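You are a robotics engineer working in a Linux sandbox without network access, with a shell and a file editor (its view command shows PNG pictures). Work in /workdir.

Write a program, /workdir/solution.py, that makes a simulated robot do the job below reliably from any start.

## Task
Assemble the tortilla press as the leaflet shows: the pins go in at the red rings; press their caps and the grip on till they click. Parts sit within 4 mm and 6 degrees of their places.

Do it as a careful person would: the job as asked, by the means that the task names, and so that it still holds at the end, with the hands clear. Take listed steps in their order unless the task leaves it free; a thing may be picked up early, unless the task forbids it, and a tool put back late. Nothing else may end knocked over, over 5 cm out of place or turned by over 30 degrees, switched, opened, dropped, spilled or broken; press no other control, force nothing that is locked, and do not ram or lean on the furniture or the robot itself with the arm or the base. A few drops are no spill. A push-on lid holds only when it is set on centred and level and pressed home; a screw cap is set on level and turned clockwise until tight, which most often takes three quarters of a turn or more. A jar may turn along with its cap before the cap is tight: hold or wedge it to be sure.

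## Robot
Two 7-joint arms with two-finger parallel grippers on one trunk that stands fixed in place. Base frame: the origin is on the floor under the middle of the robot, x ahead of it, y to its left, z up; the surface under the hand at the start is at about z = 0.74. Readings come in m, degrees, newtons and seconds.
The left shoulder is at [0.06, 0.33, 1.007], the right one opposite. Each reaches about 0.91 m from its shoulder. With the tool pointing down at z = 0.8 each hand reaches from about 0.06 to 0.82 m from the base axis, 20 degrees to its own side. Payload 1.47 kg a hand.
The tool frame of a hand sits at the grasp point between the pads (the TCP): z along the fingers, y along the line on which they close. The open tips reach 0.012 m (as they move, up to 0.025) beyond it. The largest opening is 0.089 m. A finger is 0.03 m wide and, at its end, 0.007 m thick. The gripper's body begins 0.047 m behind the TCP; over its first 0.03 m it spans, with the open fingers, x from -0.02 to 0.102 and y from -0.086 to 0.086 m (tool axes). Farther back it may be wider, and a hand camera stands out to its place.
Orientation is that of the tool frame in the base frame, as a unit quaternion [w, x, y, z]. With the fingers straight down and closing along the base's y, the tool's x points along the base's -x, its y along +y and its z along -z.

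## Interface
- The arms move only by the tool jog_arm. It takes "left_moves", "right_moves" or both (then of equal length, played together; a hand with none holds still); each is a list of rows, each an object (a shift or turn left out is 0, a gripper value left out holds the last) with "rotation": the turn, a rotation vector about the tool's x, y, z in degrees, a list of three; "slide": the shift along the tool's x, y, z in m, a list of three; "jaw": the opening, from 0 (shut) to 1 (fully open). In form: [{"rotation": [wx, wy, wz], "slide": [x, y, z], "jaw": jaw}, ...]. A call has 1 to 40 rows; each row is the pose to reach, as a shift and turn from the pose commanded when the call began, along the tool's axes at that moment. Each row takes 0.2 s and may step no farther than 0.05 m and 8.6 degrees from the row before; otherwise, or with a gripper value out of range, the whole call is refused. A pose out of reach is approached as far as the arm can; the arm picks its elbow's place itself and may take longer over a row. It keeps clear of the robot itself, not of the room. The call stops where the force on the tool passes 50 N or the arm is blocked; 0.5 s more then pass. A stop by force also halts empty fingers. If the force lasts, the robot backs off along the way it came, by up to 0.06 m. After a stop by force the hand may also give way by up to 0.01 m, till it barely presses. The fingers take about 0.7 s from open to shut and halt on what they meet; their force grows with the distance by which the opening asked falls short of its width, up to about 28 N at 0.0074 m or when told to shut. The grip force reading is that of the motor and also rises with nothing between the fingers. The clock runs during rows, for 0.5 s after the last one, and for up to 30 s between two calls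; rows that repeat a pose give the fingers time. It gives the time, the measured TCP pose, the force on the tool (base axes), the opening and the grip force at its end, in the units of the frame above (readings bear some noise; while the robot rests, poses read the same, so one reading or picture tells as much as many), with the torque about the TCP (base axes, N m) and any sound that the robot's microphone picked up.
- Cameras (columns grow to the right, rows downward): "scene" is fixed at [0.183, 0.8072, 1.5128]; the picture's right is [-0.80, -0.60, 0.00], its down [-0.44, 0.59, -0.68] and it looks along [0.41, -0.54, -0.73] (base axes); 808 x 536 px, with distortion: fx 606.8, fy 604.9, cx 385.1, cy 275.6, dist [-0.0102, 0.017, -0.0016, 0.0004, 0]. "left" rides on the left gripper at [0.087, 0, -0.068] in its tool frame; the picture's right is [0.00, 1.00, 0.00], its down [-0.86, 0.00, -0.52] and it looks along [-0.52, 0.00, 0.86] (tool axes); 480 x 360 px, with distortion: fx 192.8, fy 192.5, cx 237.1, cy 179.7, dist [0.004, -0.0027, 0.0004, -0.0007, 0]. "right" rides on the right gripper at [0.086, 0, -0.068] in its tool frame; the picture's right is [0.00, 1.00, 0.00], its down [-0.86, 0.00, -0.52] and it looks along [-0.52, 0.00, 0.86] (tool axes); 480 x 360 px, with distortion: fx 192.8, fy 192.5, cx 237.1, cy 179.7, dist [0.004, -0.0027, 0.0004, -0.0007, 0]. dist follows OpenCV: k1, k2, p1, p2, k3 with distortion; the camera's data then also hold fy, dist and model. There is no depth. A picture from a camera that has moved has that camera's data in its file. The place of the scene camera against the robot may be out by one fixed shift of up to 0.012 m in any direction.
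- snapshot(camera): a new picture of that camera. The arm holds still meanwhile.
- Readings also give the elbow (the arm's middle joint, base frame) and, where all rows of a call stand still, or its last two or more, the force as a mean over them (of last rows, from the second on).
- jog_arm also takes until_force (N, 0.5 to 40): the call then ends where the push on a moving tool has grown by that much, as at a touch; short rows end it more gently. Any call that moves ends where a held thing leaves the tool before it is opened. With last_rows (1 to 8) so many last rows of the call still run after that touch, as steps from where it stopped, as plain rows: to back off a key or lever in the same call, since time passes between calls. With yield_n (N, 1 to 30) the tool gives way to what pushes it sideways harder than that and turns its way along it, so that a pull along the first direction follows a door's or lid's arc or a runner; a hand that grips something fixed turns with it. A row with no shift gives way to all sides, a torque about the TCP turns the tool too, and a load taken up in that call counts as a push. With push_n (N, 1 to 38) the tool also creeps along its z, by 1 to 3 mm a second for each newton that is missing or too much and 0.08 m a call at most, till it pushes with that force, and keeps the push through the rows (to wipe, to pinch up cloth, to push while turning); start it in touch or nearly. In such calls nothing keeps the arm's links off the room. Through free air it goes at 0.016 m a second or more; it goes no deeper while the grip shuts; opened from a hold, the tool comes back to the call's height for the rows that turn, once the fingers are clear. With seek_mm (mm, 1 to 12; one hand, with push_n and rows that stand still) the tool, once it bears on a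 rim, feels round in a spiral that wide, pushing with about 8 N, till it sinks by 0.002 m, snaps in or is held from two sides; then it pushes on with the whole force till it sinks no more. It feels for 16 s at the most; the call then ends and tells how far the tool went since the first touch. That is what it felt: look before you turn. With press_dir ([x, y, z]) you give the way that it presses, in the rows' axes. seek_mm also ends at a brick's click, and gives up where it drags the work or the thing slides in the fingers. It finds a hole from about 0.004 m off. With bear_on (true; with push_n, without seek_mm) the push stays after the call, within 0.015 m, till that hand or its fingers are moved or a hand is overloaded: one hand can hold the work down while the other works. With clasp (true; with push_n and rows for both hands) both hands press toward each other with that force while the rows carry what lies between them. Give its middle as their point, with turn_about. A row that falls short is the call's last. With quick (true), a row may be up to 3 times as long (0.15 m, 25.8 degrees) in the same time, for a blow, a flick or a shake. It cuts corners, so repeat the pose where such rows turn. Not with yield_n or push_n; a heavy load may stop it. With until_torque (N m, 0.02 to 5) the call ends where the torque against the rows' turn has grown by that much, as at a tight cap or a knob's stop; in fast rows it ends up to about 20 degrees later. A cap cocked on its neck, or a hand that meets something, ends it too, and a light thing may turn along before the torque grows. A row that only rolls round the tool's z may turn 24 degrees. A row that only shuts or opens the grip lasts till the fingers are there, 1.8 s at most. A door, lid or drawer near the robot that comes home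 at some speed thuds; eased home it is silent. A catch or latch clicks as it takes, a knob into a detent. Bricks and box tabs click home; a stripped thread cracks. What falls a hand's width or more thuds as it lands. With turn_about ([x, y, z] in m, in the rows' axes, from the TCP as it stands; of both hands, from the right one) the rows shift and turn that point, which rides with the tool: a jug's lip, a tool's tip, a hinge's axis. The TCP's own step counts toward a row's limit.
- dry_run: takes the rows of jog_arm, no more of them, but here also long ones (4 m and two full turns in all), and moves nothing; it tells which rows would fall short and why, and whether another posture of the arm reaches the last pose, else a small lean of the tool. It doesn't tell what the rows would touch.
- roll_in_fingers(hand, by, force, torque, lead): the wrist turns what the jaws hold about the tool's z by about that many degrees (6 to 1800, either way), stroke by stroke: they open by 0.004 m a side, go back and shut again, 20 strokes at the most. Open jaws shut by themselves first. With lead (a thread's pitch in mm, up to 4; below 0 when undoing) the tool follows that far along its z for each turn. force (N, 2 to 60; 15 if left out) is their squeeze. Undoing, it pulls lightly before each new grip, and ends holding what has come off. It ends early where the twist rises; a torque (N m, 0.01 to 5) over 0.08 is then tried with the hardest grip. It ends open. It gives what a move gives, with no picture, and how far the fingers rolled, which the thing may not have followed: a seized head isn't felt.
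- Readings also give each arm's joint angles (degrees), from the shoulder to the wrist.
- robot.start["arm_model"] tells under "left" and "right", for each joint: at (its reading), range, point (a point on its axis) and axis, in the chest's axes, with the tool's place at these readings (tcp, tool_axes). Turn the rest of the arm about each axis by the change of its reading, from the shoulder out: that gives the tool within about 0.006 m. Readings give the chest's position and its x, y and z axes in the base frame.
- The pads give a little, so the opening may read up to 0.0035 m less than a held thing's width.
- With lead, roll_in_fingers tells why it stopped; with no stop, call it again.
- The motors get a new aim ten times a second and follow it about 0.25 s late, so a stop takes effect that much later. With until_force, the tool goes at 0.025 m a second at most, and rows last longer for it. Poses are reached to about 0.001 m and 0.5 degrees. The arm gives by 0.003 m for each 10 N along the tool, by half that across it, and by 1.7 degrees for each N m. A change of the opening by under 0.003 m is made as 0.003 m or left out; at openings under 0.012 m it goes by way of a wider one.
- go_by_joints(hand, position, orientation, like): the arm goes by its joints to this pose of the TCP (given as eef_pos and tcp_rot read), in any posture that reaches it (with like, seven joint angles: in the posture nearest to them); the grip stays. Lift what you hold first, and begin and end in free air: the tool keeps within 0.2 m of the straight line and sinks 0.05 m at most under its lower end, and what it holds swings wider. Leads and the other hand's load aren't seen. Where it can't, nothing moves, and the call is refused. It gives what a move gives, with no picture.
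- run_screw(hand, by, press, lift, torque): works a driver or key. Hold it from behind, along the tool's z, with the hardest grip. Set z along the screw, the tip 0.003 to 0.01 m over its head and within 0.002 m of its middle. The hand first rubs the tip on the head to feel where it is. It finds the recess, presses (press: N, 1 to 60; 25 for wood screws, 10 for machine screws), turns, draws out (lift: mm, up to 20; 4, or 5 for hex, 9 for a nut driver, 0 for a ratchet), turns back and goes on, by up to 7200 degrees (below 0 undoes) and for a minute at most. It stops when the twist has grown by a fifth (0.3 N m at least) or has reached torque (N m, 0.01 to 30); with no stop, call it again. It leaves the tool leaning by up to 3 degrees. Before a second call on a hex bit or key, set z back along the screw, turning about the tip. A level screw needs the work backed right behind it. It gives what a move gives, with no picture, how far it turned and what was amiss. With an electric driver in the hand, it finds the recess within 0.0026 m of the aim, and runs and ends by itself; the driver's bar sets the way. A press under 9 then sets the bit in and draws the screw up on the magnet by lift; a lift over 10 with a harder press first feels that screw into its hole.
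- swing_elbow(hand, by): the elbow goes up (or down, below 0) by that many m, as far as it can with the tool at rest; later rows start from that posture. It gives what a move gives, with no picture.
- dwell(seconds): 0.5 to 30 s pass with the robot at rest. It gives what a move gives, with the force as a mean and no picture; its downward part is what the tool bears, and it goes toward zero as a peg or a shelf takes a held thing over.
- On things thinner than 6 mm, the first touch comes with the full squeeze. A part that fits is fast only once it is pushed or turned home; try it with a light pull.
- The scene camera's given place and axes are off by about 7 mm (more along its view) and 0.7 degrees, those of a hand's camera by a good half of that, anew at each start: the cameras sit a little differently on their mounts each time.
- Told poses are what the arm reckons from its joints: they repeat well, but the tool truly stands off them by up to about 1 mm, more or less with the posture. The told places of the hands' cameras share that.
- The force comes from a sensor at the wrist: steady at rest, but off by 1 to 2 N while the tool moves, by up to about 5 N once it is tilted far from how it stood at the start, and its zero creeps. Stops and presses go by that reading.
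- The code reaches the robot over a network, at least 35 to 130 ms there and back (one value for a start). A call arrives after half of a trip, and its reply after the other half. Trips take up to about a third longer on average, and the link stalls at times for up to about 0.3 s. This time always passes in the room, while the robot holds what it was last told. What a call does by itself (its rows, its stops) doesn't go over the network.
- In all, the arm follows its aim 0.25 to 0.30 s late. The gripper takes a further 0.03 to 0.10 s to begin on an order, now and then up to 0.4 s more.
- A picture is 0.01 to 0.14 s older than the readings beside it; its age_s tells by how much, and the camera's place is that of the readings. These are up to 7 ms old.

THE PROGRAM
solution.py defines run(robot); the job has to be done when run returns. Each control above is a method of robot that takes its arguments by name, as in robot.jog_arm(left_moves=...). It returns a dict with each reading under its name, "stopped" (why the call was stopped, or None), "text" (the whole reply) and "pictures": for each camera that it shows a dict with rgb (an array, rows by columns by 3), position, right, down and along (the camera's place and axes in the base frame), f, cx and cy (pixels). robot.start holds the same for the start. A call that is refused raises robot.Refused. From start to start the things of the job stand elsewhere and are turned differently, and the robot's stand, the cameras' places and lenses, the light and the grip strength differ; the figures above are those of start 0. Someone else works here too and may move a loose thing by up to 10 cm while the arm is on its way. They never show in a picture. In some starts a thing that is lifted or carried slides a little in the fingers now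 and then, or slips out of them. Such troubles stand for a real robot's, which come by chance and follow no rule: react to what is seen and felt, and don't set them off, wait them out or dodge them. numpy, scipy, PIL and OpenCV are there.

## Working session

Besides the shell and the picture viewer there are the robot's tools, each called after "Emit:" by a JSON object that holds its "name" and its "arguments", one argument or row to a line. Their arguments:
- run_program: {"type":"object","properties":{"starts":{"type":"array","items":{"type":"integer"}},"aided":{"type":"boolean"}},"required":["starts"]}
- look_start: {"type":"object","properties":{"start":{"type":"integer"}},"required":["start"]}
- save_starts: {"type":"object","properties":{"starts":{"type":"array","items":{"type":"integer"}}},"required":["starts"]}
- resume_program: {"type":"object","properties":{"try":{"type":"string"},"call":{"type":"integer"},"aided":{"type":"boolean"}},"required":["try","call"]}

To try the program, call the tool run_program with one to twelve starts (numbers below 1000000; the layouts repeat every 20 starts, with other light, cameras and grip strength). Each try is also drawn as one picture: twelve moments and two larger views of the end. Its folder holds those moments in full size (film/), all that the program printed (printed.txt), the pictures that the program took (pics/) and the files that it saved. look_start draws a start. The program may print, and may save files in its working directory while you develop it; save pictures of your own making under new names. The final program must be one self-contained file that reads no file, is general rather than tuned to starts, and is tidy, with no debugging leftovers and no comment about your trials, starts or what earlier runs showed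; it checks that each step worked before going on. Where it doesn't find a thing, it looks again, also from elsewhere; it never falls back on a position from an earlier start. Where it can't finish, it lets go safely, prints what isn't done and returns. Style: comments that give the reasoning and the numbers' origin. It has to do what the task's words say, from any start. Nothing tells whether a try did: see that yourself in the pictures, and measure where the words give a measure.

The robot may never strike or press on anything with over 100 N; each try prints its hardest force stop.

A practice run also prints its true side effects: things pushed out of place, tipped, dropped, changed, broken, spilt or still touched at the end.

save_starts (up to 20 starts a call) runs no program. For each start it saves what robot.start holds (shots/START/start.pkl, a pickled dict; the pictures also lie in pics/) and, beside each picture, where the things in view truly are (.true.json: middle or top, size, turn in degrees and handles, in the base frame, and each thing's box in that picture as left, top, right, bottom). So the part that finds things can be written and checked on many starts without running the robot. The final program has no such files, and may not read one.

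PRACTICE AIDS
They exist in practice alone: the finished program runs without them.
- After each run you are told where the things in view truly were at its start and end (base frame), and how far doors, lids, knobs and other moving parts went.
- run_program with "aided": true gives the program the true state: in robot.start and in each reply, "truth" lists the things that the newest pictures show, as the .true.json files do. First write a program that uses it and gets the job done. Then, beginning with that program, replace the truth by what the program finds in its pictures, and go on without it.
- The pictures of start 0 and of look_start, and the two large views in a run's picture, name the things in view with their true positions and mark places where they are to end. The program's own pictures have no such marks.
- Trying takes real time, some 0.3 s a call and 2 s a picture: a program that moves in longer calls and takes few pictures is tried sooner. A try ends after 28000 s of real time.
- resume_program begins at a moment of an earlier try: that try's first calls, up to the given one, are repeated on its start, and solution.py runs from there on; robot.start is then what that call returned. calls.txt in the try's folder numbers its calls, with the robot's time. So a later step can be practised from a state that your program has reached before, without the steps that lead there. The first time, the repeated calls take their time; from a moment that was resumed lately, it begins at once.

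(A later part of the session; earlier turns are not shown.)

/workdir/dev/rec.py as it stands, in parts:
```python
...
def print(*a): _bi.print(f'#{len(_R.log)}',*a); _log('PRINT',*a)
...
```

View /workdir/tmp/a.png

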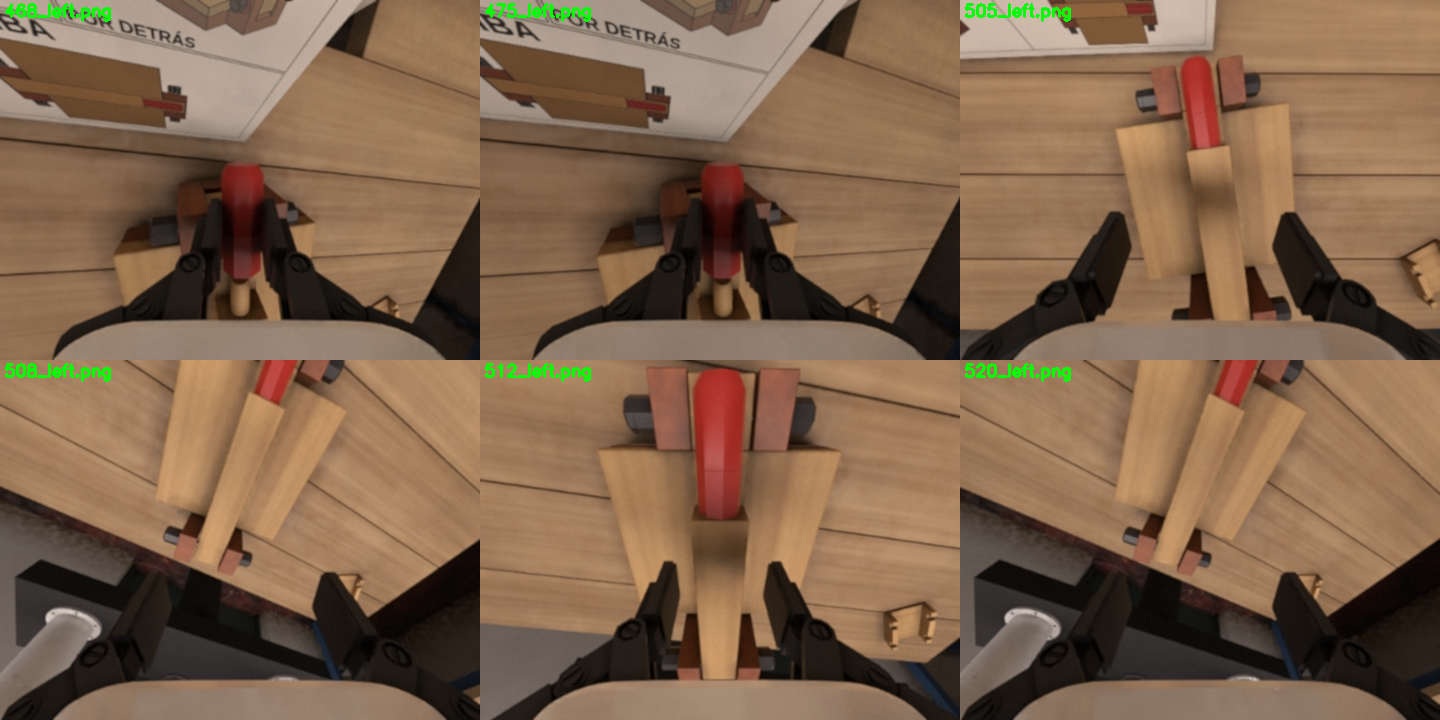

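Emit:
{"name": "run_program", "arguments": {
  "starts": [140,141,142,143,144,145,146,147,148,149,150,151]
}}

```text
start 140: the program ran to its end; ended at 848 s after 364 calls; force stops 0; side effects: none; picture: runs/041_start140/film.png
truly, at the start (base frame, m): press base middle [0.634, 0.201, 0.796], turned -89.0 degrees; press lid middle [0.585, 0.478, 0.763], turned -24.0 degrees; press lever middle [0.732, 0.071, 0.754], turned -90.0 degrees; hinge pin middle [0.436, -0.091, 0.76], turned -94.0 degrees; hinge pin middle [0.49, -0.095, 0.76], turned -94.0 degrees; lever grip middle [0.673, 0.001, 0.752], turned -65.0 degrees; end cap middle [0.556, -0.019, 0.751], turned 39.0 degrees; end cap middle [0.538, -0.118, 0.751], turned -14.0 degrees; pin rest middle [0.463, -0.088, 0.75], turned -94.0 degrees
truly, at the end (base frame, m): press base middle [0.597, 0.203, 0.796], turned -88.0 degrees; press lid middle [0.617, 0.203, 0.793], turned -88.0 degrees; press lever middle [0.574, 0.202, 0.831], turned -88.0 degrees; hinge pin middle [0.713, 0.204, 0.794], turned -178.0 degrees; hinge pin middle [0.48, 0.197, 0.83], turned -89.0 degrees; lever grip middle [0.693, 0.206, 0.831], turned -88.0 degrees; end cap middle [0.711, 0.259, 0.794], turned -178.0 degrees; end cap middle [0.479, 0.252, 0.83], turned -179.0 degrees; drip pan middle [0.575, 0.705, 0.752], turned 0.0 degrees; brass wing nut middle [0.435, 0.785, 0.75], turned -90.0 degrees; pressure knob middle [0.56, 0.795, 0.779], turned -90.0 degrees; brass wing nut middle [0.495, 0.785, 0.75], turned -90.0 degrees; parts board middle [0.56, 0.855, 0.758], turned -90.0 degrees; lower bearing middle [0.435, 0.86, 0.753], turned -90.0 degrees; upper bearing middle [0.497, 0.86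, 0.775], turned -90.0 degrees
The press is assembled.

start 141: the program ran to its end; ended at 875 s after 365 calls; force stops 0; side effects: none; picture: runs/041_start141/film.png
truly, at the start (base frame, m): press base middle [0.558, 0.111, 0.796], turned 83.0 degrees; press lid middle [0.643, 0.384, 0.763], turned -18.0 degrees; press lever middle [0.584, -0.052, 0.754], turned -89.0 degrees; hinge pin middle [0.467, -0.182, 0.76], turned -108.0 degrees; hinge pin middle [0.518, -0.199, 0.76], turned -108.0 degrees; lever grip middle [0.73, -0.128, 0.752], turned -93.0 degrees; end cap middle [0.657, -0.133, 0.751], turned 40.0 degrees; end cap middle [0.606, -0.226, 0.751], turned 29.0 degrees; pin rest middle [0.494, -0.186, 0.75], turned -108.0 degrees
truly, at the end (base frame, m): press base middle [0.558, 0.11, 0.796], turned 82.0 degrees; press lid middle [0.538, 0.113, 0.793], turned 82.0 degrees; press lever middle [0.58, 0.107, 0.831], turned 82.0 degrees; hinge pin middle [0.443, 0.128, 0.794], turned 81.0 degrees; hinge pin middle [0.673, 0.096, 0.83], turned 172.0 degrees; lever grip middle [0.462, 0.124, 0.831], turned 82.0 degrees; end cap middle [0.666, 0.042, 0.83], turned 172.0 degrees; end cap middle [0.435, 0.074, 0.794], turned -8.0 degrees; pressure knob middle [0.56, 0.695, 0.779], turned -90.0 degrees; drip pan middle [0.575, 0.605, 0.752], turned 0.0 degrees; crank handle middle [0.675, 0.701, 0.752], turned 148.0 degrees; pin rest middle [0.494, -0.186, 0.75], turned -108.0 degrees
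The press is assembled.

start 142: the program ran to its end; ended at 898 s after 404 calls; force stops 0; side effects: none; picture: runs/041_start142/film.png
truly, at the start (base frame, m): press base middle [0.601, 0.153, 0.796], turned -96.0 degrees; press lid middle [0.65, 0.418, 0.763], turned 61.0 degrees; press lever middle [0.658, 0.005, 0.754], turned -90.0 degrees; hinge pin middle [0.507, -0.082, 0.76], turned -103.0 degrees; hinge pin middle [0.56, -0.094, 0.76], turned -103.0 degrees; lever grip middle [0.64, -0.1, 0.752], turned -63.0 degrees; end cap middle [0.703, -0.077, 0.751], turned 8.0 degrees; end cap middle [0.844, -0.135, 0.751], turned 21.0 degrees; pin rest middle [0.535, -0.083, 0.75], turned -103.0 degrees
truly, at the end (base frame, m): press base middle [0.602, 0.153, 0.796], turned -96.0 degrees; press lid middle [0.622, 0.151, 0.793], turned -95.0 degrees; press lever middle [0.578, 0.156, 0.831], turned -96.0 degrees; hinge pin middle [0.485, 0.164, 0.83], turned -97.0 degrees; hinge pin middle [0.718, 0.139, 0.794], turned 174.0 degrees; lever grip middle [0.696, 0.144, 0.831], turned -96.0 degrees; end cap middle [0.491, 0.218, 0.83], turned -5.0 degrees; end cap middle [0.723, 0.194, 0.794], turned 174.0 degrees; brass wing nut middle [0.485, 0.735, 0.75], turned -90.0 degrees; brass wing nut middle [0.545, 0.735, 0.75], turned -90.0 degrees; drip pan middle [0.625, 0.655, 0.752], turned 0.0 degrees; pressure knob middle [0.61, 0.745, 0.779], turned -90.0 degrees; lower bearing middle [0.485, 0.81, 0.753], turned -90.0 degrees; upper bearing middle [0.547, 0.81, 0.775], turned -90.0 degrees; parts board middle [0.61, 0.805, 0.758], turned -90.0 degrees; lower bearing middle [0.485, 0.88, 0.753], turned -90.0 degrees
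The press is assembled.

start 143: the program ran to its end; ended at 851 s after 373 calls; force stops 0; side effects: none; picture: runs/041_start143/film.png
truly, at the start (base frame, m): press base middle [0.584, 0.074, 0.796], turned -91.0 degrees; press lid middle [0.586, 0.352, 0.763], turned -112.0 degrees; press lever middle [0.674, -0.118, 0.754], turned -94.0 degrees; hinge pin middle [0.475, -0.19, 0.76], turned -87.0 degrees; hinge pin middle [0.529, -0.188, 0.76], turned -87.0 degrees; lever grip middle [0.597, -0.058, 0.752], turned -82.0 degrees; end cap middle [0.704, -0.269, 0.751], turned 0.0 degrees; end cap middle [0.731, -0.208, 0.751], turned 40.0 degrees; pin rest middle [0.502, -0.184, 0.75], turned -87.0 degrees
truly, at the end (base frame, m): press base middle [0.584, 0.074, 0.796], turned -91.0 degrees; press lid middle [0.604, 0.073, 0.793], turned -91.0 degrees; press lever middle [0.562, 0.074, 0.831], turned -91.0 degrees; hinge pin middle [0.467, 0.075, 0.83], turned -92.0 degrees; lever grip middle [0.68, 0.071, 0.831], turned -91.0 degrees; end cap middle [0.468, 0.129, 0.83], turned 179.0 degrees; end cap middle [0.701, 0.125, 0.794], turned 179.0 degrees; brass wing nut middle [0.435, 0.635, 0.75], turned -90.0 degrees; pressure knob middle [0.56, 0.645, 0.779], turned -90.0 degrees; brass wing nut middle [0.495, 0.635, 0.75], turned -90.0 degrees; drip pan middle [0.575, 0.555, 0.752], turned 0.0 degrees; lower bearing middle [0.435, 0.71, 0.753], turned -90.0 degrees; upper bearing middle [0.497, 0.71, 0.775], turned -90.0 degrees; parts board middle [0.56, 0.705, 0.758], turned -90.0 degrees; coil spring middle [0.56, 0.715, 0.761], turned -90.0 degrees; lower bearing middle [0.435, 0.78, 0.753], turned -90.0 degrees
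The press is assembled.

start 144: the program ran to its end; ended at 887 s after 410 calls; force stops 0; side effects: none; picture: runs/041_start144/film.png
truly, at the start (base frame, m): press base middle [0.557, 0.158, 0.796], turned -86.0 degrees; press lid middle [0.584, 0.439, 0.763], turned -55.0 degrees; press lever middle [0.668, 0.005, 0.754], turned -94.0 degrees; hinge pin middle [0.454, -0.125, 0.76], turned -81.0 degrees; hinge pin middle [0.508, -0.116, 0.76], turned -81.0 degrees; lever grip middle [0.69, -0.084, 0.752], turned -110.0 degrees; end cap middle [0.604, -0.09, 0.751], turned 14.0 degrees; end cap middle [0.662, -0.193, 0.751], turned -16.0 degrees; pin rest middle [0.48, -0.116, 0.75], turned -81.0 degrees
truly, at the end (base frame, m): press base middle [0.56, 0.16, 0.796], turned -84.0 degrees; press lid middle [0.58, 0.163, 0.793], turned -84.0 degrees; press lever middle [0.537, 0.158, 0.831], turned -84.0 degrees; hinge pin middle [0.444, 0.146, 0.83], turned -85.0 degrees; lever grip middle [0.655, 0.17, 0.831], turned -84.0 degrees; end cap middle [0.439, 0.2, 0.83], turned -175.0 degrees; end cap middle [0.67, 0.224, 0.794], turned -175.0 degrees; brass wing nut middle [0.435, 0.735, 0.75], turned -90.0 degrees; drip pan middle [0.575, 0.655, 0.752], turned 0.0 degrees; pressure knob middle [0.56, 0.745, 0.779], turned -90.0 degrees; brass wing nut middle [0.495, 0.735, 0.75], turned -90.0 degrees; lower bearing middle [0.435, 0.81, 0.753], turned -90.0 degrees; parts board middle [0.56, 0.805, 0.758], turned -90.0 degrees; upper bearing middle [0.497, 0.81, 0.775], turned -90.0 degrees; crank handle middle [0.675, 0.751, 0.752], turned 148.0 degrees; lower bearing middle [0.435, 0.88, 0.753], turned -90.0 degrees
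lever's pin's cap: the cap has moved
The press is assembled.

start 145: the program ran to its end; ended at 846 s after 350 calls; force stops 0; side effects: none; picture: runs/041_start145/film.png
truly, at the start (base frame, m): press base middle [0.608, 0.303, 0.796], turned -80.0 degrees; press lid middle [0.574, 0.57, 0.763], turned 1.0 degrees; press lever middle [0.749, 0.113, 0.754], turned -94.0 degrees; hinge pin middle [0.498, 0.012, 0.76], turned -95.0 degrees; hinge pin middle [0.552, 0.008, 0.76], turned -95.0 degrees; lever grip middle [0.803, 0.012, 0.752], turned -114.0 degrees; end cap middle [0.645, 0.006, 0.751], turned 42.0 degrees; end cap middle [0.662, -0.075, 0.751], turned 3.0 degrees; pin rest middle [0.525, 0.015, 0.75], turned -95.0 degrees
truly, at the end (base frame, m): press base middle [0.592, 0.289, 0.796], turned -87.0 degrees; press lid middle [0.612, 0.291, 0.793], turned -86.0 degrees; press lever middle [0.57, 0.287, 0.831], turned -87.0 degrees; hinge pin middle [0.476, 0.281, 0.83], turned -159.0 degrees; lever grip middle [0.689, 0.293, 0.831], turned -87.0 degrees; end cap middle [0.704, 0.348, 0.794], turned -177.0 degrees; end cap middle [0.473, 0.336, 0.83], turned -177.0 degrees; brass wing nut middle [0.485, 0.835, 0.75], turned -90.0 degrees; drip pan middle [0.625, 0.755, 0.752], turned 0.0 degrees; brass wing nut middle [0.545, 0.835, 0.75], turned -90.0 degrees; pressure knob middle [0.61, 0.845, 0.779], turned -90.0 degrees
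The press is assembled.

start 146: the program ran to its end; ended at 899 s after 401 calls; force stops 0; side effects: none; picture: runs/041_start146/film.png
truly, at the start (base frame, m): press base middle [0.639, 0.146, 0.796], turned -86.0 degrees; press lid middle [0.626, 0.448, 0.763], turned 146.0 degrees; press lever middle [0.625, -0.001, 0.754], turned -86.0 degrees; hinge pin middle [0.528, -0.168, 0.76], turned -104.0 degrees; hinge pin middle [0.58, -0.181, 0.76], turned -104.0 degrees; lever grip middle [0.766, -0.111, 0.752], turned -84.0 degrees; end cap middle [0.583, -0.093, 0.751], turned 28.0 degrees; end cap middle [0.726, -0.171, 0.751], turned 13.0 degrees; pin rest middle [0.556, -0.17, 0.75], turned -104.0 degrees
truly, at the end (base frame, m): press base middle [0.64, 0.147, 0.796], turned -86.0 degrees; press lid middle [0.66, 0.149, 0.793], turned -85.0 degrees; press lever middle [0.618, 0.145, 0.831], turned -85.0 degrees; hinge pin middle [0.524, 0.137, 0.83], turned -166.0 degrees; lever grip middle [0.736, 0.155, 0.831], turned -85.0 degrees; end cap middle [0.52, 0.191, 0.83], turned -176.0 degrees; end cap middle [0.752, 0.209, 0.794], turned -176.0 degrees; brass wing nut middle [0.485, 0.735, 0.75], turned -90.0 degrees; brass wing nut middle [0.545, 0.735, 0.75], turned -90.0 degrees; drip pan middle [0.625, 0.655, 0.752], turned 0.0 degrees; pressure knob middle [0.61, 0.745, 0.779], turned -90.0 degrees; lower bearing middle [0.485, 0.81, 0.753], turned -90.0 degrees; upper bearing middle [0.547, 0.81, 0.775], turned -90.0 degrees; parts board middle [0.61, 0.805, 0.758], turned -90.0 degrees; lower bearing middle [0.485, 0.88, 0.753], turned -90.0 degrees
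lever: the lever has moved
The press is assembled.

start 147: the program ran to its end; ended at 992 s after 433 calls; force stops 0; side effects: none; picture: runs/041_start147/film.png
truly, at the start (base frame, m): press base middle [0.606, 0.204, 0.796], turned -94.0 degrees; press lid middle [0.627, 0.501, 0.763], turned -19.0 degrees; press lever middle [0.717, 0.041, 0.754], turned -80.0 degrees; hinge pin middle [0.479, -0.1, 0.76], turned -74.0 degrees; hinge pin middle [0.531, -0.086, 0.76], turned -74.0 degrees; lever grip middle [0.771, -0.044, 0.752], turned -87.0 degrees; end cap middle [0.606, -0.142, 0.751], turned -17.0 degrees; end cap middle [0.705, -0.144, 0.751], turned 9.0 degrees; pin rest middle [0.503, -0.088, 0.75], turned -74.0 degrees
truly, at the end (base frame, m): press base middle [0.609, 0.204, 0.796], turned -92.0 degrees; press lid middle [0.628, 0.204, 0.793], turned -92.0 degrees; press lever middle [0.586, 0.206, 0.831], turned -92.0 degrees; hinge pin middle [0.492, 0.207, 0.83], turned -93.0 degrees; hinge pin middle [0.724, 0.198, 0.794], turned 178.0 degrees; lever grip middle [0.705, 0.201, 0.831], turned -92.0 degrees; end cap middle [0.494, 0.261, 0.83], turned -1.0 degrees; end cap middle [0.726, 0.253, 0.794], turned 177.0 degrees; brass wing nut middle [0.485, 0.785, 0.75], turned -90.0 degrees; drip pan middle [0.625, 0.705, 0.752], turned 0.0 degrees; brass wing nut middle [0.545, 0.785, 0.75], turned -90.0 degrees; pressure knob middle [0.61, 0.795, 0.779], turned -90.0 degrees; lower bearing middle [0.485, 0.86, 0.753], turned -90.0 degrees; parts board middle [0.61, 0.855, 0.758], turned -90.0 degrees; upper bearing middle [0.547, 0.86, 0.775], turned -90.0 degrees
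The press is assembled.

start 148: the program ran to its end; ended at 862 s after 367 calls; force stops 0; side effects: none; picture: runs/041_start148/film.png
truly, at the start (base frame, m): press base middle [0.52, 0.132, 0.796], turned -178.0 degrees; press lid middle [0.538, 0.407, 0.763], turned -179.0 degrees; press lever middle [0.612, -0.051, 0.754], turned -94.0 degrees; hinge pin middle [0.422, -0.184, 0.76], turned -104.0 degrees; hinge pin middle [0.474, -0.197, 0.76], turned -104.0 degrees; lever grip middle [0.682, -0.136, 0.752], turned -107.0 degrees; end cap middle [0.596, -0.159, 0.751], turned 34.0 degrees; end cap middle [0.544, -0.206, 0.751], turned -21.0 degrees; pin rest middle [0.449, -0.186, 0.75], turned -104.0 degrees; tortilla press leaflet middle [0.808, 0.289, 0.873], turned -100.0 degrees
truly, at the end (base frame, m): press base middle [0.523, 0.127, 0.796], turned 179.0 degrees; press lid middle [0.522, 0.107, 0.793], turned 179.0 degrees; press lever middle [0.523, 0.15, 0.831], turned 179.0 degrees; hinge pin middle [0.522, 0.244, 0.83], turned 178.0 degrees; hinge pin middle [0.519, 0.011, 0.794], turned 178.0 degrees; lever grip middle [0.521, 0.031, 0.831], turned 179.0 degrees; end cap middle [0.577, 0.243, 0.83], turned -91.0 degrees; brass wing nut middle [0.435, 0.685, 0.75], turned -90.0 degrees; pressure knob middle [0.56, 0.695, 0.779], turned -90.0 degrees; drip pan middle [0.575, 0.605, 0.752], turned 0.0 degrees; lower bearing middle [0.435, 0.76, 0.753], turned -90.0 degrees; parts board middle [0.56, 0.755, 0.758], turned -90.0 degrees; lower bearing middle [0.435, 0.83, 0.753], turned -90.0 degrees; crank handle middle [0.675, 0.701, 0.752], turned 148.0 degrees; pin rest middle [0.449, -0.186, 0.75], turned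 -104.0 degrees
The press is assembled.

start 149: the program ran to its end; ended at 805 s after 348 calls; force stops 0; side effects: none; picture: runs/041_start149/film.png
truly, at the start (base frame, m): press base middle [0.599, 0.154, 0.796], turned -87.0 degrees; press lid middle [0.548, 0.435, 0.763], turned 154.0 degrees; press lever middle [0.528, 0.001, 0.754], turned -92.0 degrees; hinge pin middle [0.459, -0.168, 0.76], turned -80.0 degrees; hinge pin middle [0.512, -0.158, 0.76], turned -80.0 degrees; lever grip middle [0.642, -0.11, 0.752], turned -99.0 degrees; end cap middle [0.548, -0.054, 0.751], turned 33.0 degrees; end cap middle [0.657, -0.18, 0.751], turned 40.0 degrees; pin rest middle [0.485, -0.158, 0.75], turned -80.0 degrees
truly, at the end (base frame, m): press base middle [0.6, 0.155, 0.796], turned -86.0 degrees; press lid middle [0.62, 0.157, 0.793], turned -86.0 degrees; press lever middle [0.578, 0.152, 0.831], turned -86.0 degrees; hinge pin middle [0.484, 0.145, 0.83], turned 2.0 degrees; hinge pin middle [0.715, 0.161, 0.794], turned -176.0 degrees; lever grip middle [0.697, 0.16, 0.831], turned -86.0 degrees; end cap middle [0.481, 0.199, 0.83], turned 5.0 degrees; end cap middle [0.712, 0.216, 0.794], turned -176.0 degrees; brass wing nut middle [0.435, 0.735, 0.75], turned -90.0 degrees; drip pan middle [0.575, 0.655, 0.752], turned 0.0 degrees; pressure knob middle [0.56, 0.745, 0.779], turned -90.0 degrees; brass wing nut middle [0.495, 0.735, 0.75], turned -90.0 degrees; lower bearing middle [0.435, 0.81, 0.753], turned -90.0 degrees; parts board middle [0.56, 0.805, 0.758], turned -90.0 degrees; upper bearing middle [0.497, 0.81, 0.775], turned -90.0 degrees; coil spring middle [0.56, 0.815, 0.761], turned -90.0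 degrees
The press is assembled.

start 150: the program ran to its end; ended at 881 s after 403 calls; force stops 0; side effects: none; picture: runs/041_start150/film.png
truly, at the start (base frame, m): press base middle [0.611, 0.138, 0.796], turned -91.0 degrees; press lid middle [0.616, 0.41, 0.763], turned 130.0 degrees; press lever middle [0.636, -0.062, 0.754], turned -87.0 degrees; hinge pin middle [0.47, -0.19, 0.76], turned -103.0 degrees; hinge pin middle [0.522, -0.202, 0.76], turned -103.0 degrees; lever grip middle [0.597, -0.128, 0.752], turned -95.0 degrees; end cap middle [0.68, -0.166, 0.751], turned -3.0 degrees; end cap middle [0.781, -0.158, 0.751], turned 4.0 degrees; pin rest middle [0.497, -0.191, 0.75], turned -103.0 degrees
truly, at the end (base frame, m): press base middle [0.613, 0.138, 0.796], turned -90.0 degrees; press lid middle [0.633, 0.139, 0.793], turned -91.0 degrees; press lever middle [0.591, 0.139, 0.831], turned -91.0 degrees; hinge pin middle [0.729, 0.136, 0.794], turned -178.0 degrees; hinge pin middle [0.497, 0.137, 0.83], turned -91.0 degrees; lever grip middle [0.709, 0.138, 0.831], turned -91.0 degrees; end cap middle [0.73, 0.191, 0.794], turned 0.0 degrees; end cap middle [0.497, 0.192, 0.83], turned 177.0 degrees; brass wing nut middle [0.435, 0.685, 0.75], turned -90.0 degrees; pressure knob middle [0.56, 0.695, 0.779], turned -90.0 degrees; brass wing nut middle [0.495, 0.685, 0.75], turned -90.0 degrees; drip pan middle [0.575, 0.605, 0.752], turned 0.0 degrees; lower bearing middle [0.435, 0.76, 0.753], turned -90.0 degrees; parts board middle [0.56, 0.755, 0.758], turned -90.0 degrees; upper bearing middle [0.497, 0.76, 0.775], turned -90.0 degrees; coil spring middle [0.56, 0.765, 0.761], turned -90.0 degrees
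The press is assembled.

start 151: the program ran to its end; ended at 892 s after 385 calls; force stops 0; side effects: none; picture: runs/041_start151/film.png
truly, at the start (base frame, m): press base middle [0.604, 0.168, 0.796], turned -83.0 degrees; press lid middle [0.581, 0.457, 0.763], turned 83.0 degrees; press lever middle [0.548, 0.002, 0.754], turned -98.0 degrees; hinge pin middle [0.468, -0.185, 0.76], turned -57.0 degrees; hinge pin middle [0.514, -0.156, 0.76], turned -57.0 degrees; lever grip middle [0.743, -0.078, 0.752], turned -56.0 degrees; end cap middle [0.642, -0.074, 0.751], turned 49.0 degrees; end cap middle [0.597, -0.178, 0.751], turned 9.0 degrees; pin rest middle [0.488, -0.166, 0.75], turned -57.0 degrees
truly, at the end (base frame, m): press base middle [0.604, 0.169, 0.796], turned -83.0 degrees; press lid middle [0.624, 0.173, 0.793], turned -83.0 degrees; press lever middle [0.582, 0.166, 0.831], turned -82.0 degrees; hinge pin middle [0.489, 0.153, 0.83], turned 6.0 degrees; hinge pin middle [0.72, 0.182, 0.794], turned -173.0 degrees; lever grip middle [0.699, 0.182, 0.831], turned -82.0 degrees; end cap middle [0.482, 0.207, 0.83], turned -173.0 degrees; end cap middle [0.713, 0.236, 0.794], turned -173.0 degrees; drip pan middle [0.575, 0.655, 0.752], turned 0.0 degrees; crank handle middle [0.675, 0.751, 0.752], turned 148.0 degrees; pin rest middle [0.488, -0.166, 0.75], turned -57.0 degrees
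The press is assembled.
```

```bash
cd /workdir && python - <<'E'
import numpy as np
D={
140:("0.597 0.203 -88",[("lid",.617,.203,.793),("lever",.574,.202,.831),("pin",.713,.204,.794),("pin",.48,.197,.83),("grip",.693,.206,.831),("cap",.711,.259,.794),("cap",.479,.252,.83)]),
141:("0.558 0.11 82",[("lid",.538,.113,.793),("lever",.58,.107,.831),("pin",.443,.128,.794),("pin",.673,.096,.83),("grip",.462,.124,.831),("cap",.666,.042,.83),("cap",.435,.074,.794)]),
142:("0.602 0.153 -96",[("lid",.622,.151,.793),("lever",.578,.156,.831),("pin",.485,.164,.83),("pin",.718,.139,.794),("grip",.696,.144,.831),("cap",.491,.218,.83),("cap",.723,.194,.794)]),
143:("0.584 0.074 -91",[("lid",.604,.073,.793),("lever",.562,.074,.831),("pin",.467,.075,.83),("grip",.68,.071,.831),("cap",.468,.129,.83),("cap",.701,.125,.794)]),
144:("0.56 0.16 -84",[("lid",.58,.163,.793),("lever",.537,.158,.831),("pin",.444,.146,.83),("grip",.655,.17,.831),("cap",.439,.2,.83),("cap",.67,.224,.794)]),
145:("0.592 0.289 -87",[("lid",.612,.291,.793),("lever",.57,.287,.831),("pin",.476,.281,.83),("grip",.689,.293,.831),("cap",.704,.348,.794),("cap",.473,.336,.83)]),
146:("0.64 0.147 -86",[("lid",.66,.149,.793),("lever",.618,.145,.831),("pin",.524,.137,.83),("grip",.736,.155,.831),("cap",.52,.191,.83),("cap",.752,.209,.794)]),
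147:("0.609 0.204 -92",[("lid",.628,.204,.793),("lever",.586,.206,.831),("pin",.492,.207,.83),("pin",.724,.198,.794),("grip",.705,.201,.831),("cap",.494,.261,.83),("cap",.726,.253,.794)]),
148:("0.523 0.127 179",[("lid",.522,.107,.793),("lever",.523,.15,.831),("pin",.522,.244,.83),("pin",.519,.011,.794),("grip",.521,.031,.831),("cap",.577,.243,.83)]),
149:("0.6 0.155 -86",[("lid",.62,.157,.793),("lever",.578,.152,.831),("pin",.484,.145,.83),("pin",.715,.161,.794),("grip",.697,.16,.831),("cap",.481,.199,.83),("cap",.712,.216,.794)]),
150:("0.613 0.138 -90",[("lid",.633,.139,.793),("lever",.591,.139,.831),("pin",.729,.136,.794),("pin",.497,.137,.83),("grip",.709,.138,.831),("cap",.73,.191,.794),("cap",.497,.192,.83)]),
151:("0.604 0.169 -83",[("lid",.624,.173,.793),("lever",.582,.166,.831),("pin",.489,.153,.83),("pin",.72,.182,.794),("grip",.699,.182,.831),("cap",.482,.207,.83),("cap",.713,.236,.794)]),
}
for s,(b,ps) in D.items():
    x,y,a=map(float,b.split()); c,sn=np.cos(np.radians(a)),np.sin(np.radians(a))
    print(s,' '.join(f"{p[0]}({1e3*(c*(p[1]-x)+sn*(p[2]-y)):.0f},{1e3*(-sn*(p[1]-x)+c*(p[2]-y)):.0f},{1e3*p[3]:.0f})" for p in ps))
import cv2,glob
ims=[]
for s in range(140,152):
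    f=sorted(glob.glob(f'runs/041_start{s}/pics/*.png'))[-1]
    im=cv2.imread(f); cv2.putText(im,f'{s} {f.split("/")[-1]}',(4,16),0,0.55,(0,255,0),2); ims.append(im)
for f in sorted(glob.glob('runs/041_start148/pics/*.png'))[-5:-1]:
    im=cv2.imread(f); cv2.putText(im,f'148 {f.split("/")[-1]}',(4,16),0,0.55,(0,255,0),2); ims.append(im)
cv2.imwrite('tmp/a.png',np.vstack([np.hstack(ims[k:k+4]) for k in range(0,16,4)]))
E
cmp solution.py bak/solution_final_039.py && cmp solution.py runs/041_start151/solution.py && echo same
grep -n "open(\|pickle\|truth\|imwrite\|imread\|np.load\|import os" solution.py; grep -n "print(" solution.py; awk 'length>120' solution.py | wc -l; cat runs/0{39,40,41}_start*/printed.txt | sort | uniq -c
```

```text
140 lid(1,20,793) lever(0,-23,831) pin(3,116,794) pin(2,-117,830) grip(0,96,831) cap(-52,116,794) cap(-53,-116,830)
141 lid(0,20,793) lever(0,-22,831) pin(2,116,794) pin(2,-116,830) grip(1,97,831) cap(-52,-116,830) cap(-53,117,794)
142 lid(-0,20,793) lever(-0,-24,831) pin(1,-118,830) pin(2,117,794) grip(-1,94,831) cap(-53,-117,830) cap(-53,116,794)
143 lid(1,20,793) lever(0,-22,831) pin(1,-117,830) grip(1,96,831) cap(-53,-117,830) cap(-53,116,794)
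144 lid(-1,20,793) lever(-0,-23,831) pin(2,-117,830) grip(-0,96,831) cap(-52,-116,830) cap(-52,116,794)
145 lid(-1,20,793) lever(1,-22,831) pin(2,-116,830) grip(1,97,831) cap(-53,115,794) cap(-53,-116,830)
146 lid(-1,20,793) lever(0,-22,831) pin(2,-116,830) grip(-1,96,831) cap(-52,-117,830) cap(-54,116,794)
147 lid(-1,19,793) lever(-1,-23,831) pin(1,-117,830) pin(2,115,794) grip(-0,96,831) cap(-53,-117,830) cap(-53,115,794)
148 lid(1,20,793) lever(0,-23,831) pin(3,-117,830) pin(2,116,794) grip(0,96,831) cap(-52,-117,830)
149 lid(-1,20,793) lever(1,-22,831) pin(2,-116,830) pin(2,115,794) grip(2,97,831) cap(-52,-116,830) cap(-53,116,794)
150 lid(-1,20,793) lever(-1,-22,831) pin(2,116,794) pin(1,-116,830) grip(0,96,831) cap(-53,117,794) cap(-54,-116,830)
151 lid(-2,20,793) lever(0,-22,831) pin(2,-116,830) pin(1,117,794) grip(-1,96,831) cap(-53,-116,830) cap(-53,116,794)
same
1529:    def into_open(self, part):
1551:            return self.into_open(part), False
1574:        leg = self.into_open(part)
2000:        plan = self.planner.into_open(part)
2379:                print(f"{seat.name}: {setback}")
2422:                print(f"straightening: {setback}")
2449:        print(f"stopped: {trouble!r}")
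2452:    print("The press is assembled." if straight else "Not done: " + ", ".join(left))
0
     36 The press is assembled.
      1 lever's pin's cap: the cap has moved
      2 lever: the lever has moved
      1 lever: the lever is not where it was
      1 lid's pin: the left hand met something on its way
      3 lid: the lid has moved
      1 lid: the lid slipped out of the fingers
```

View /workdir/tmp/a.png

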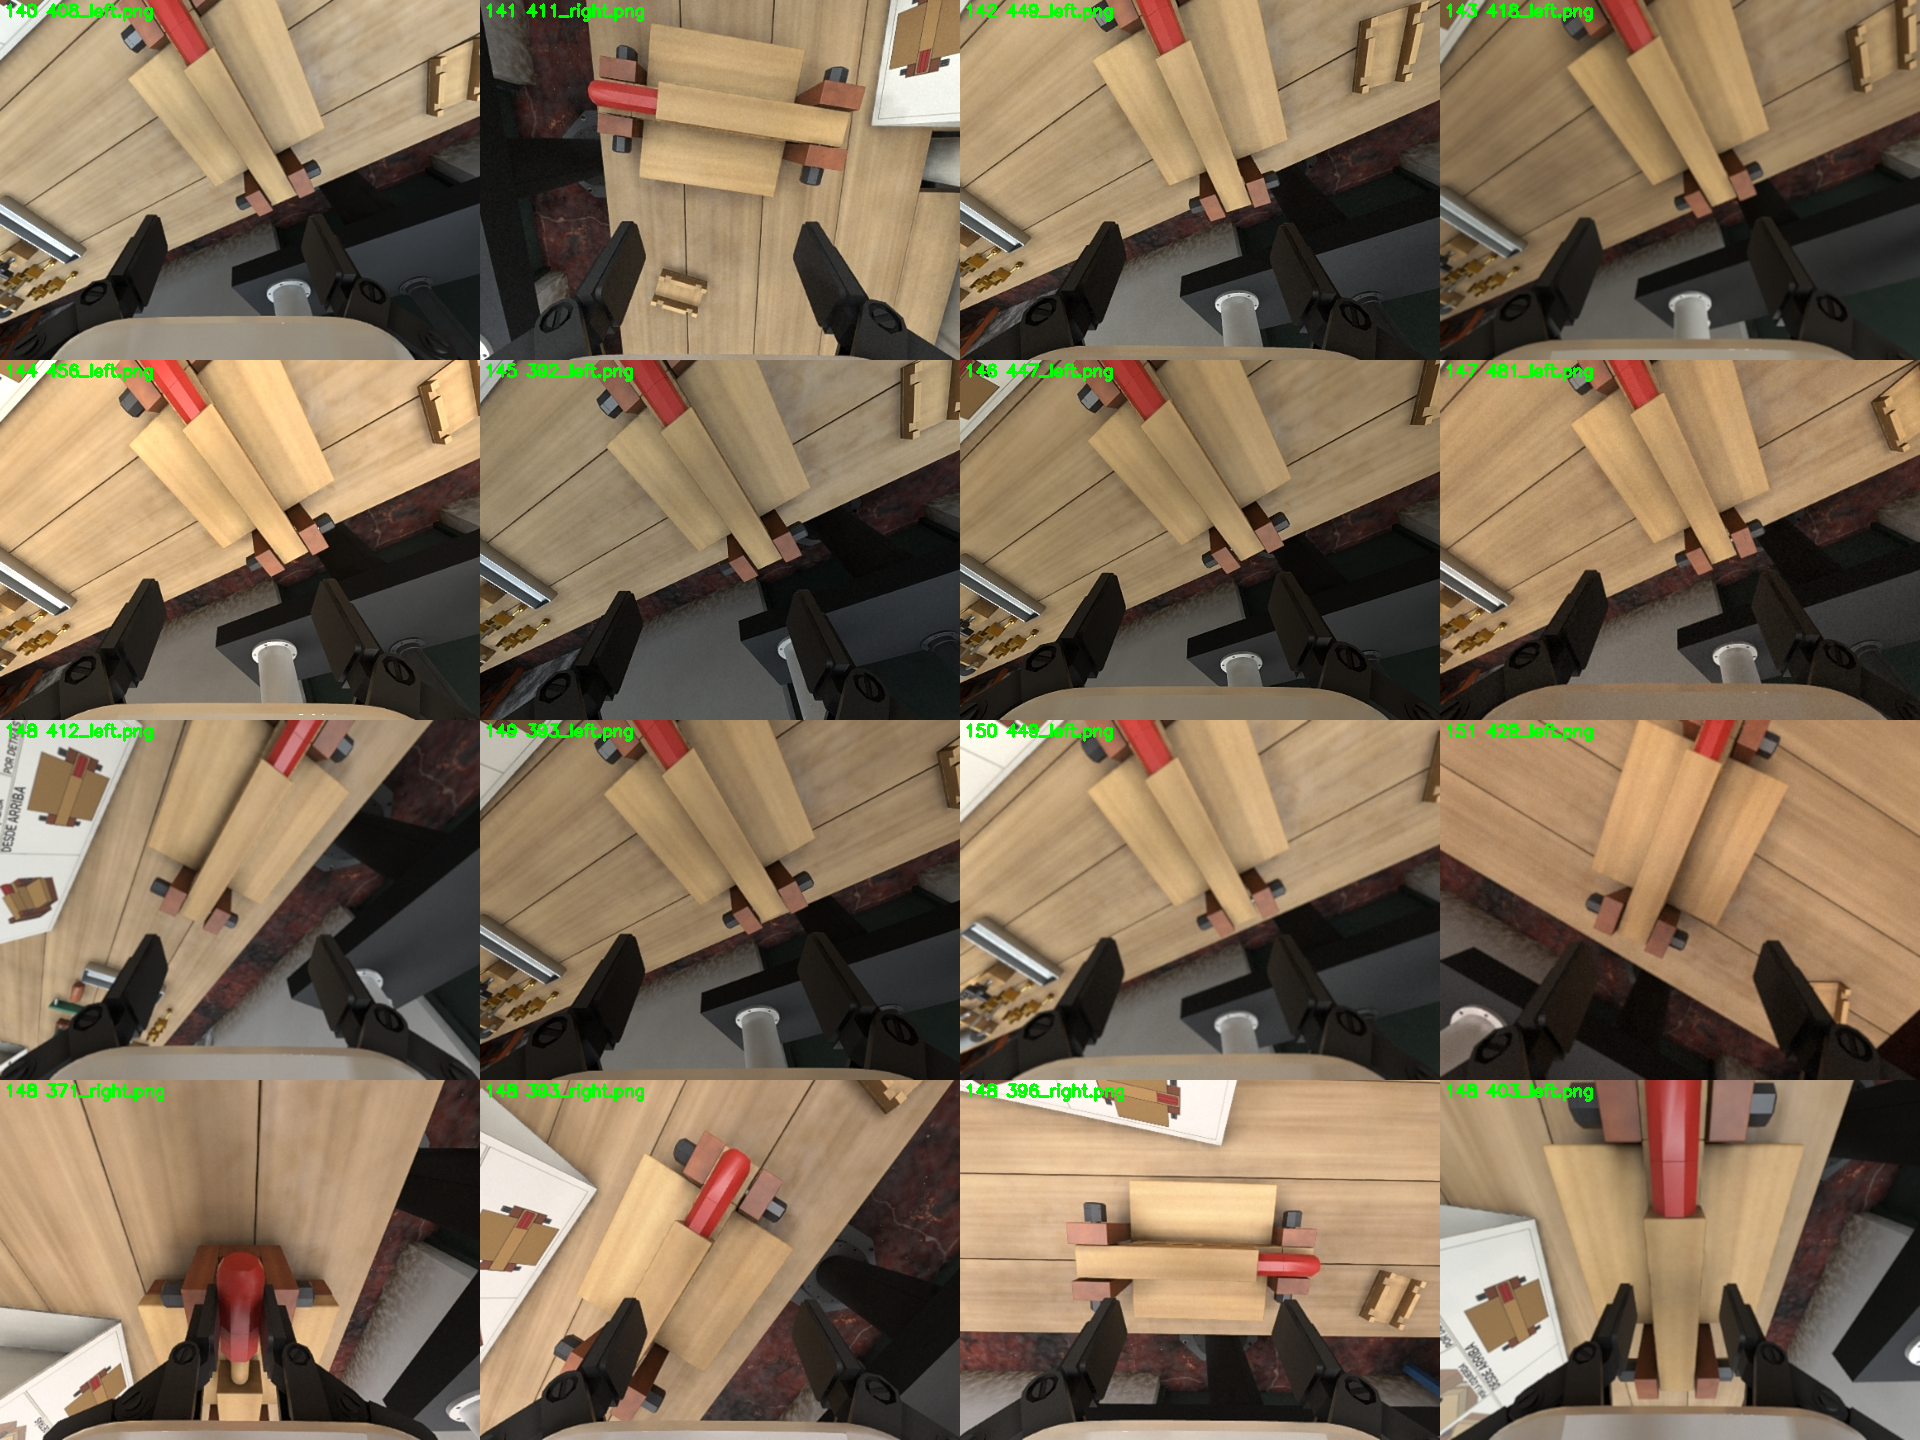

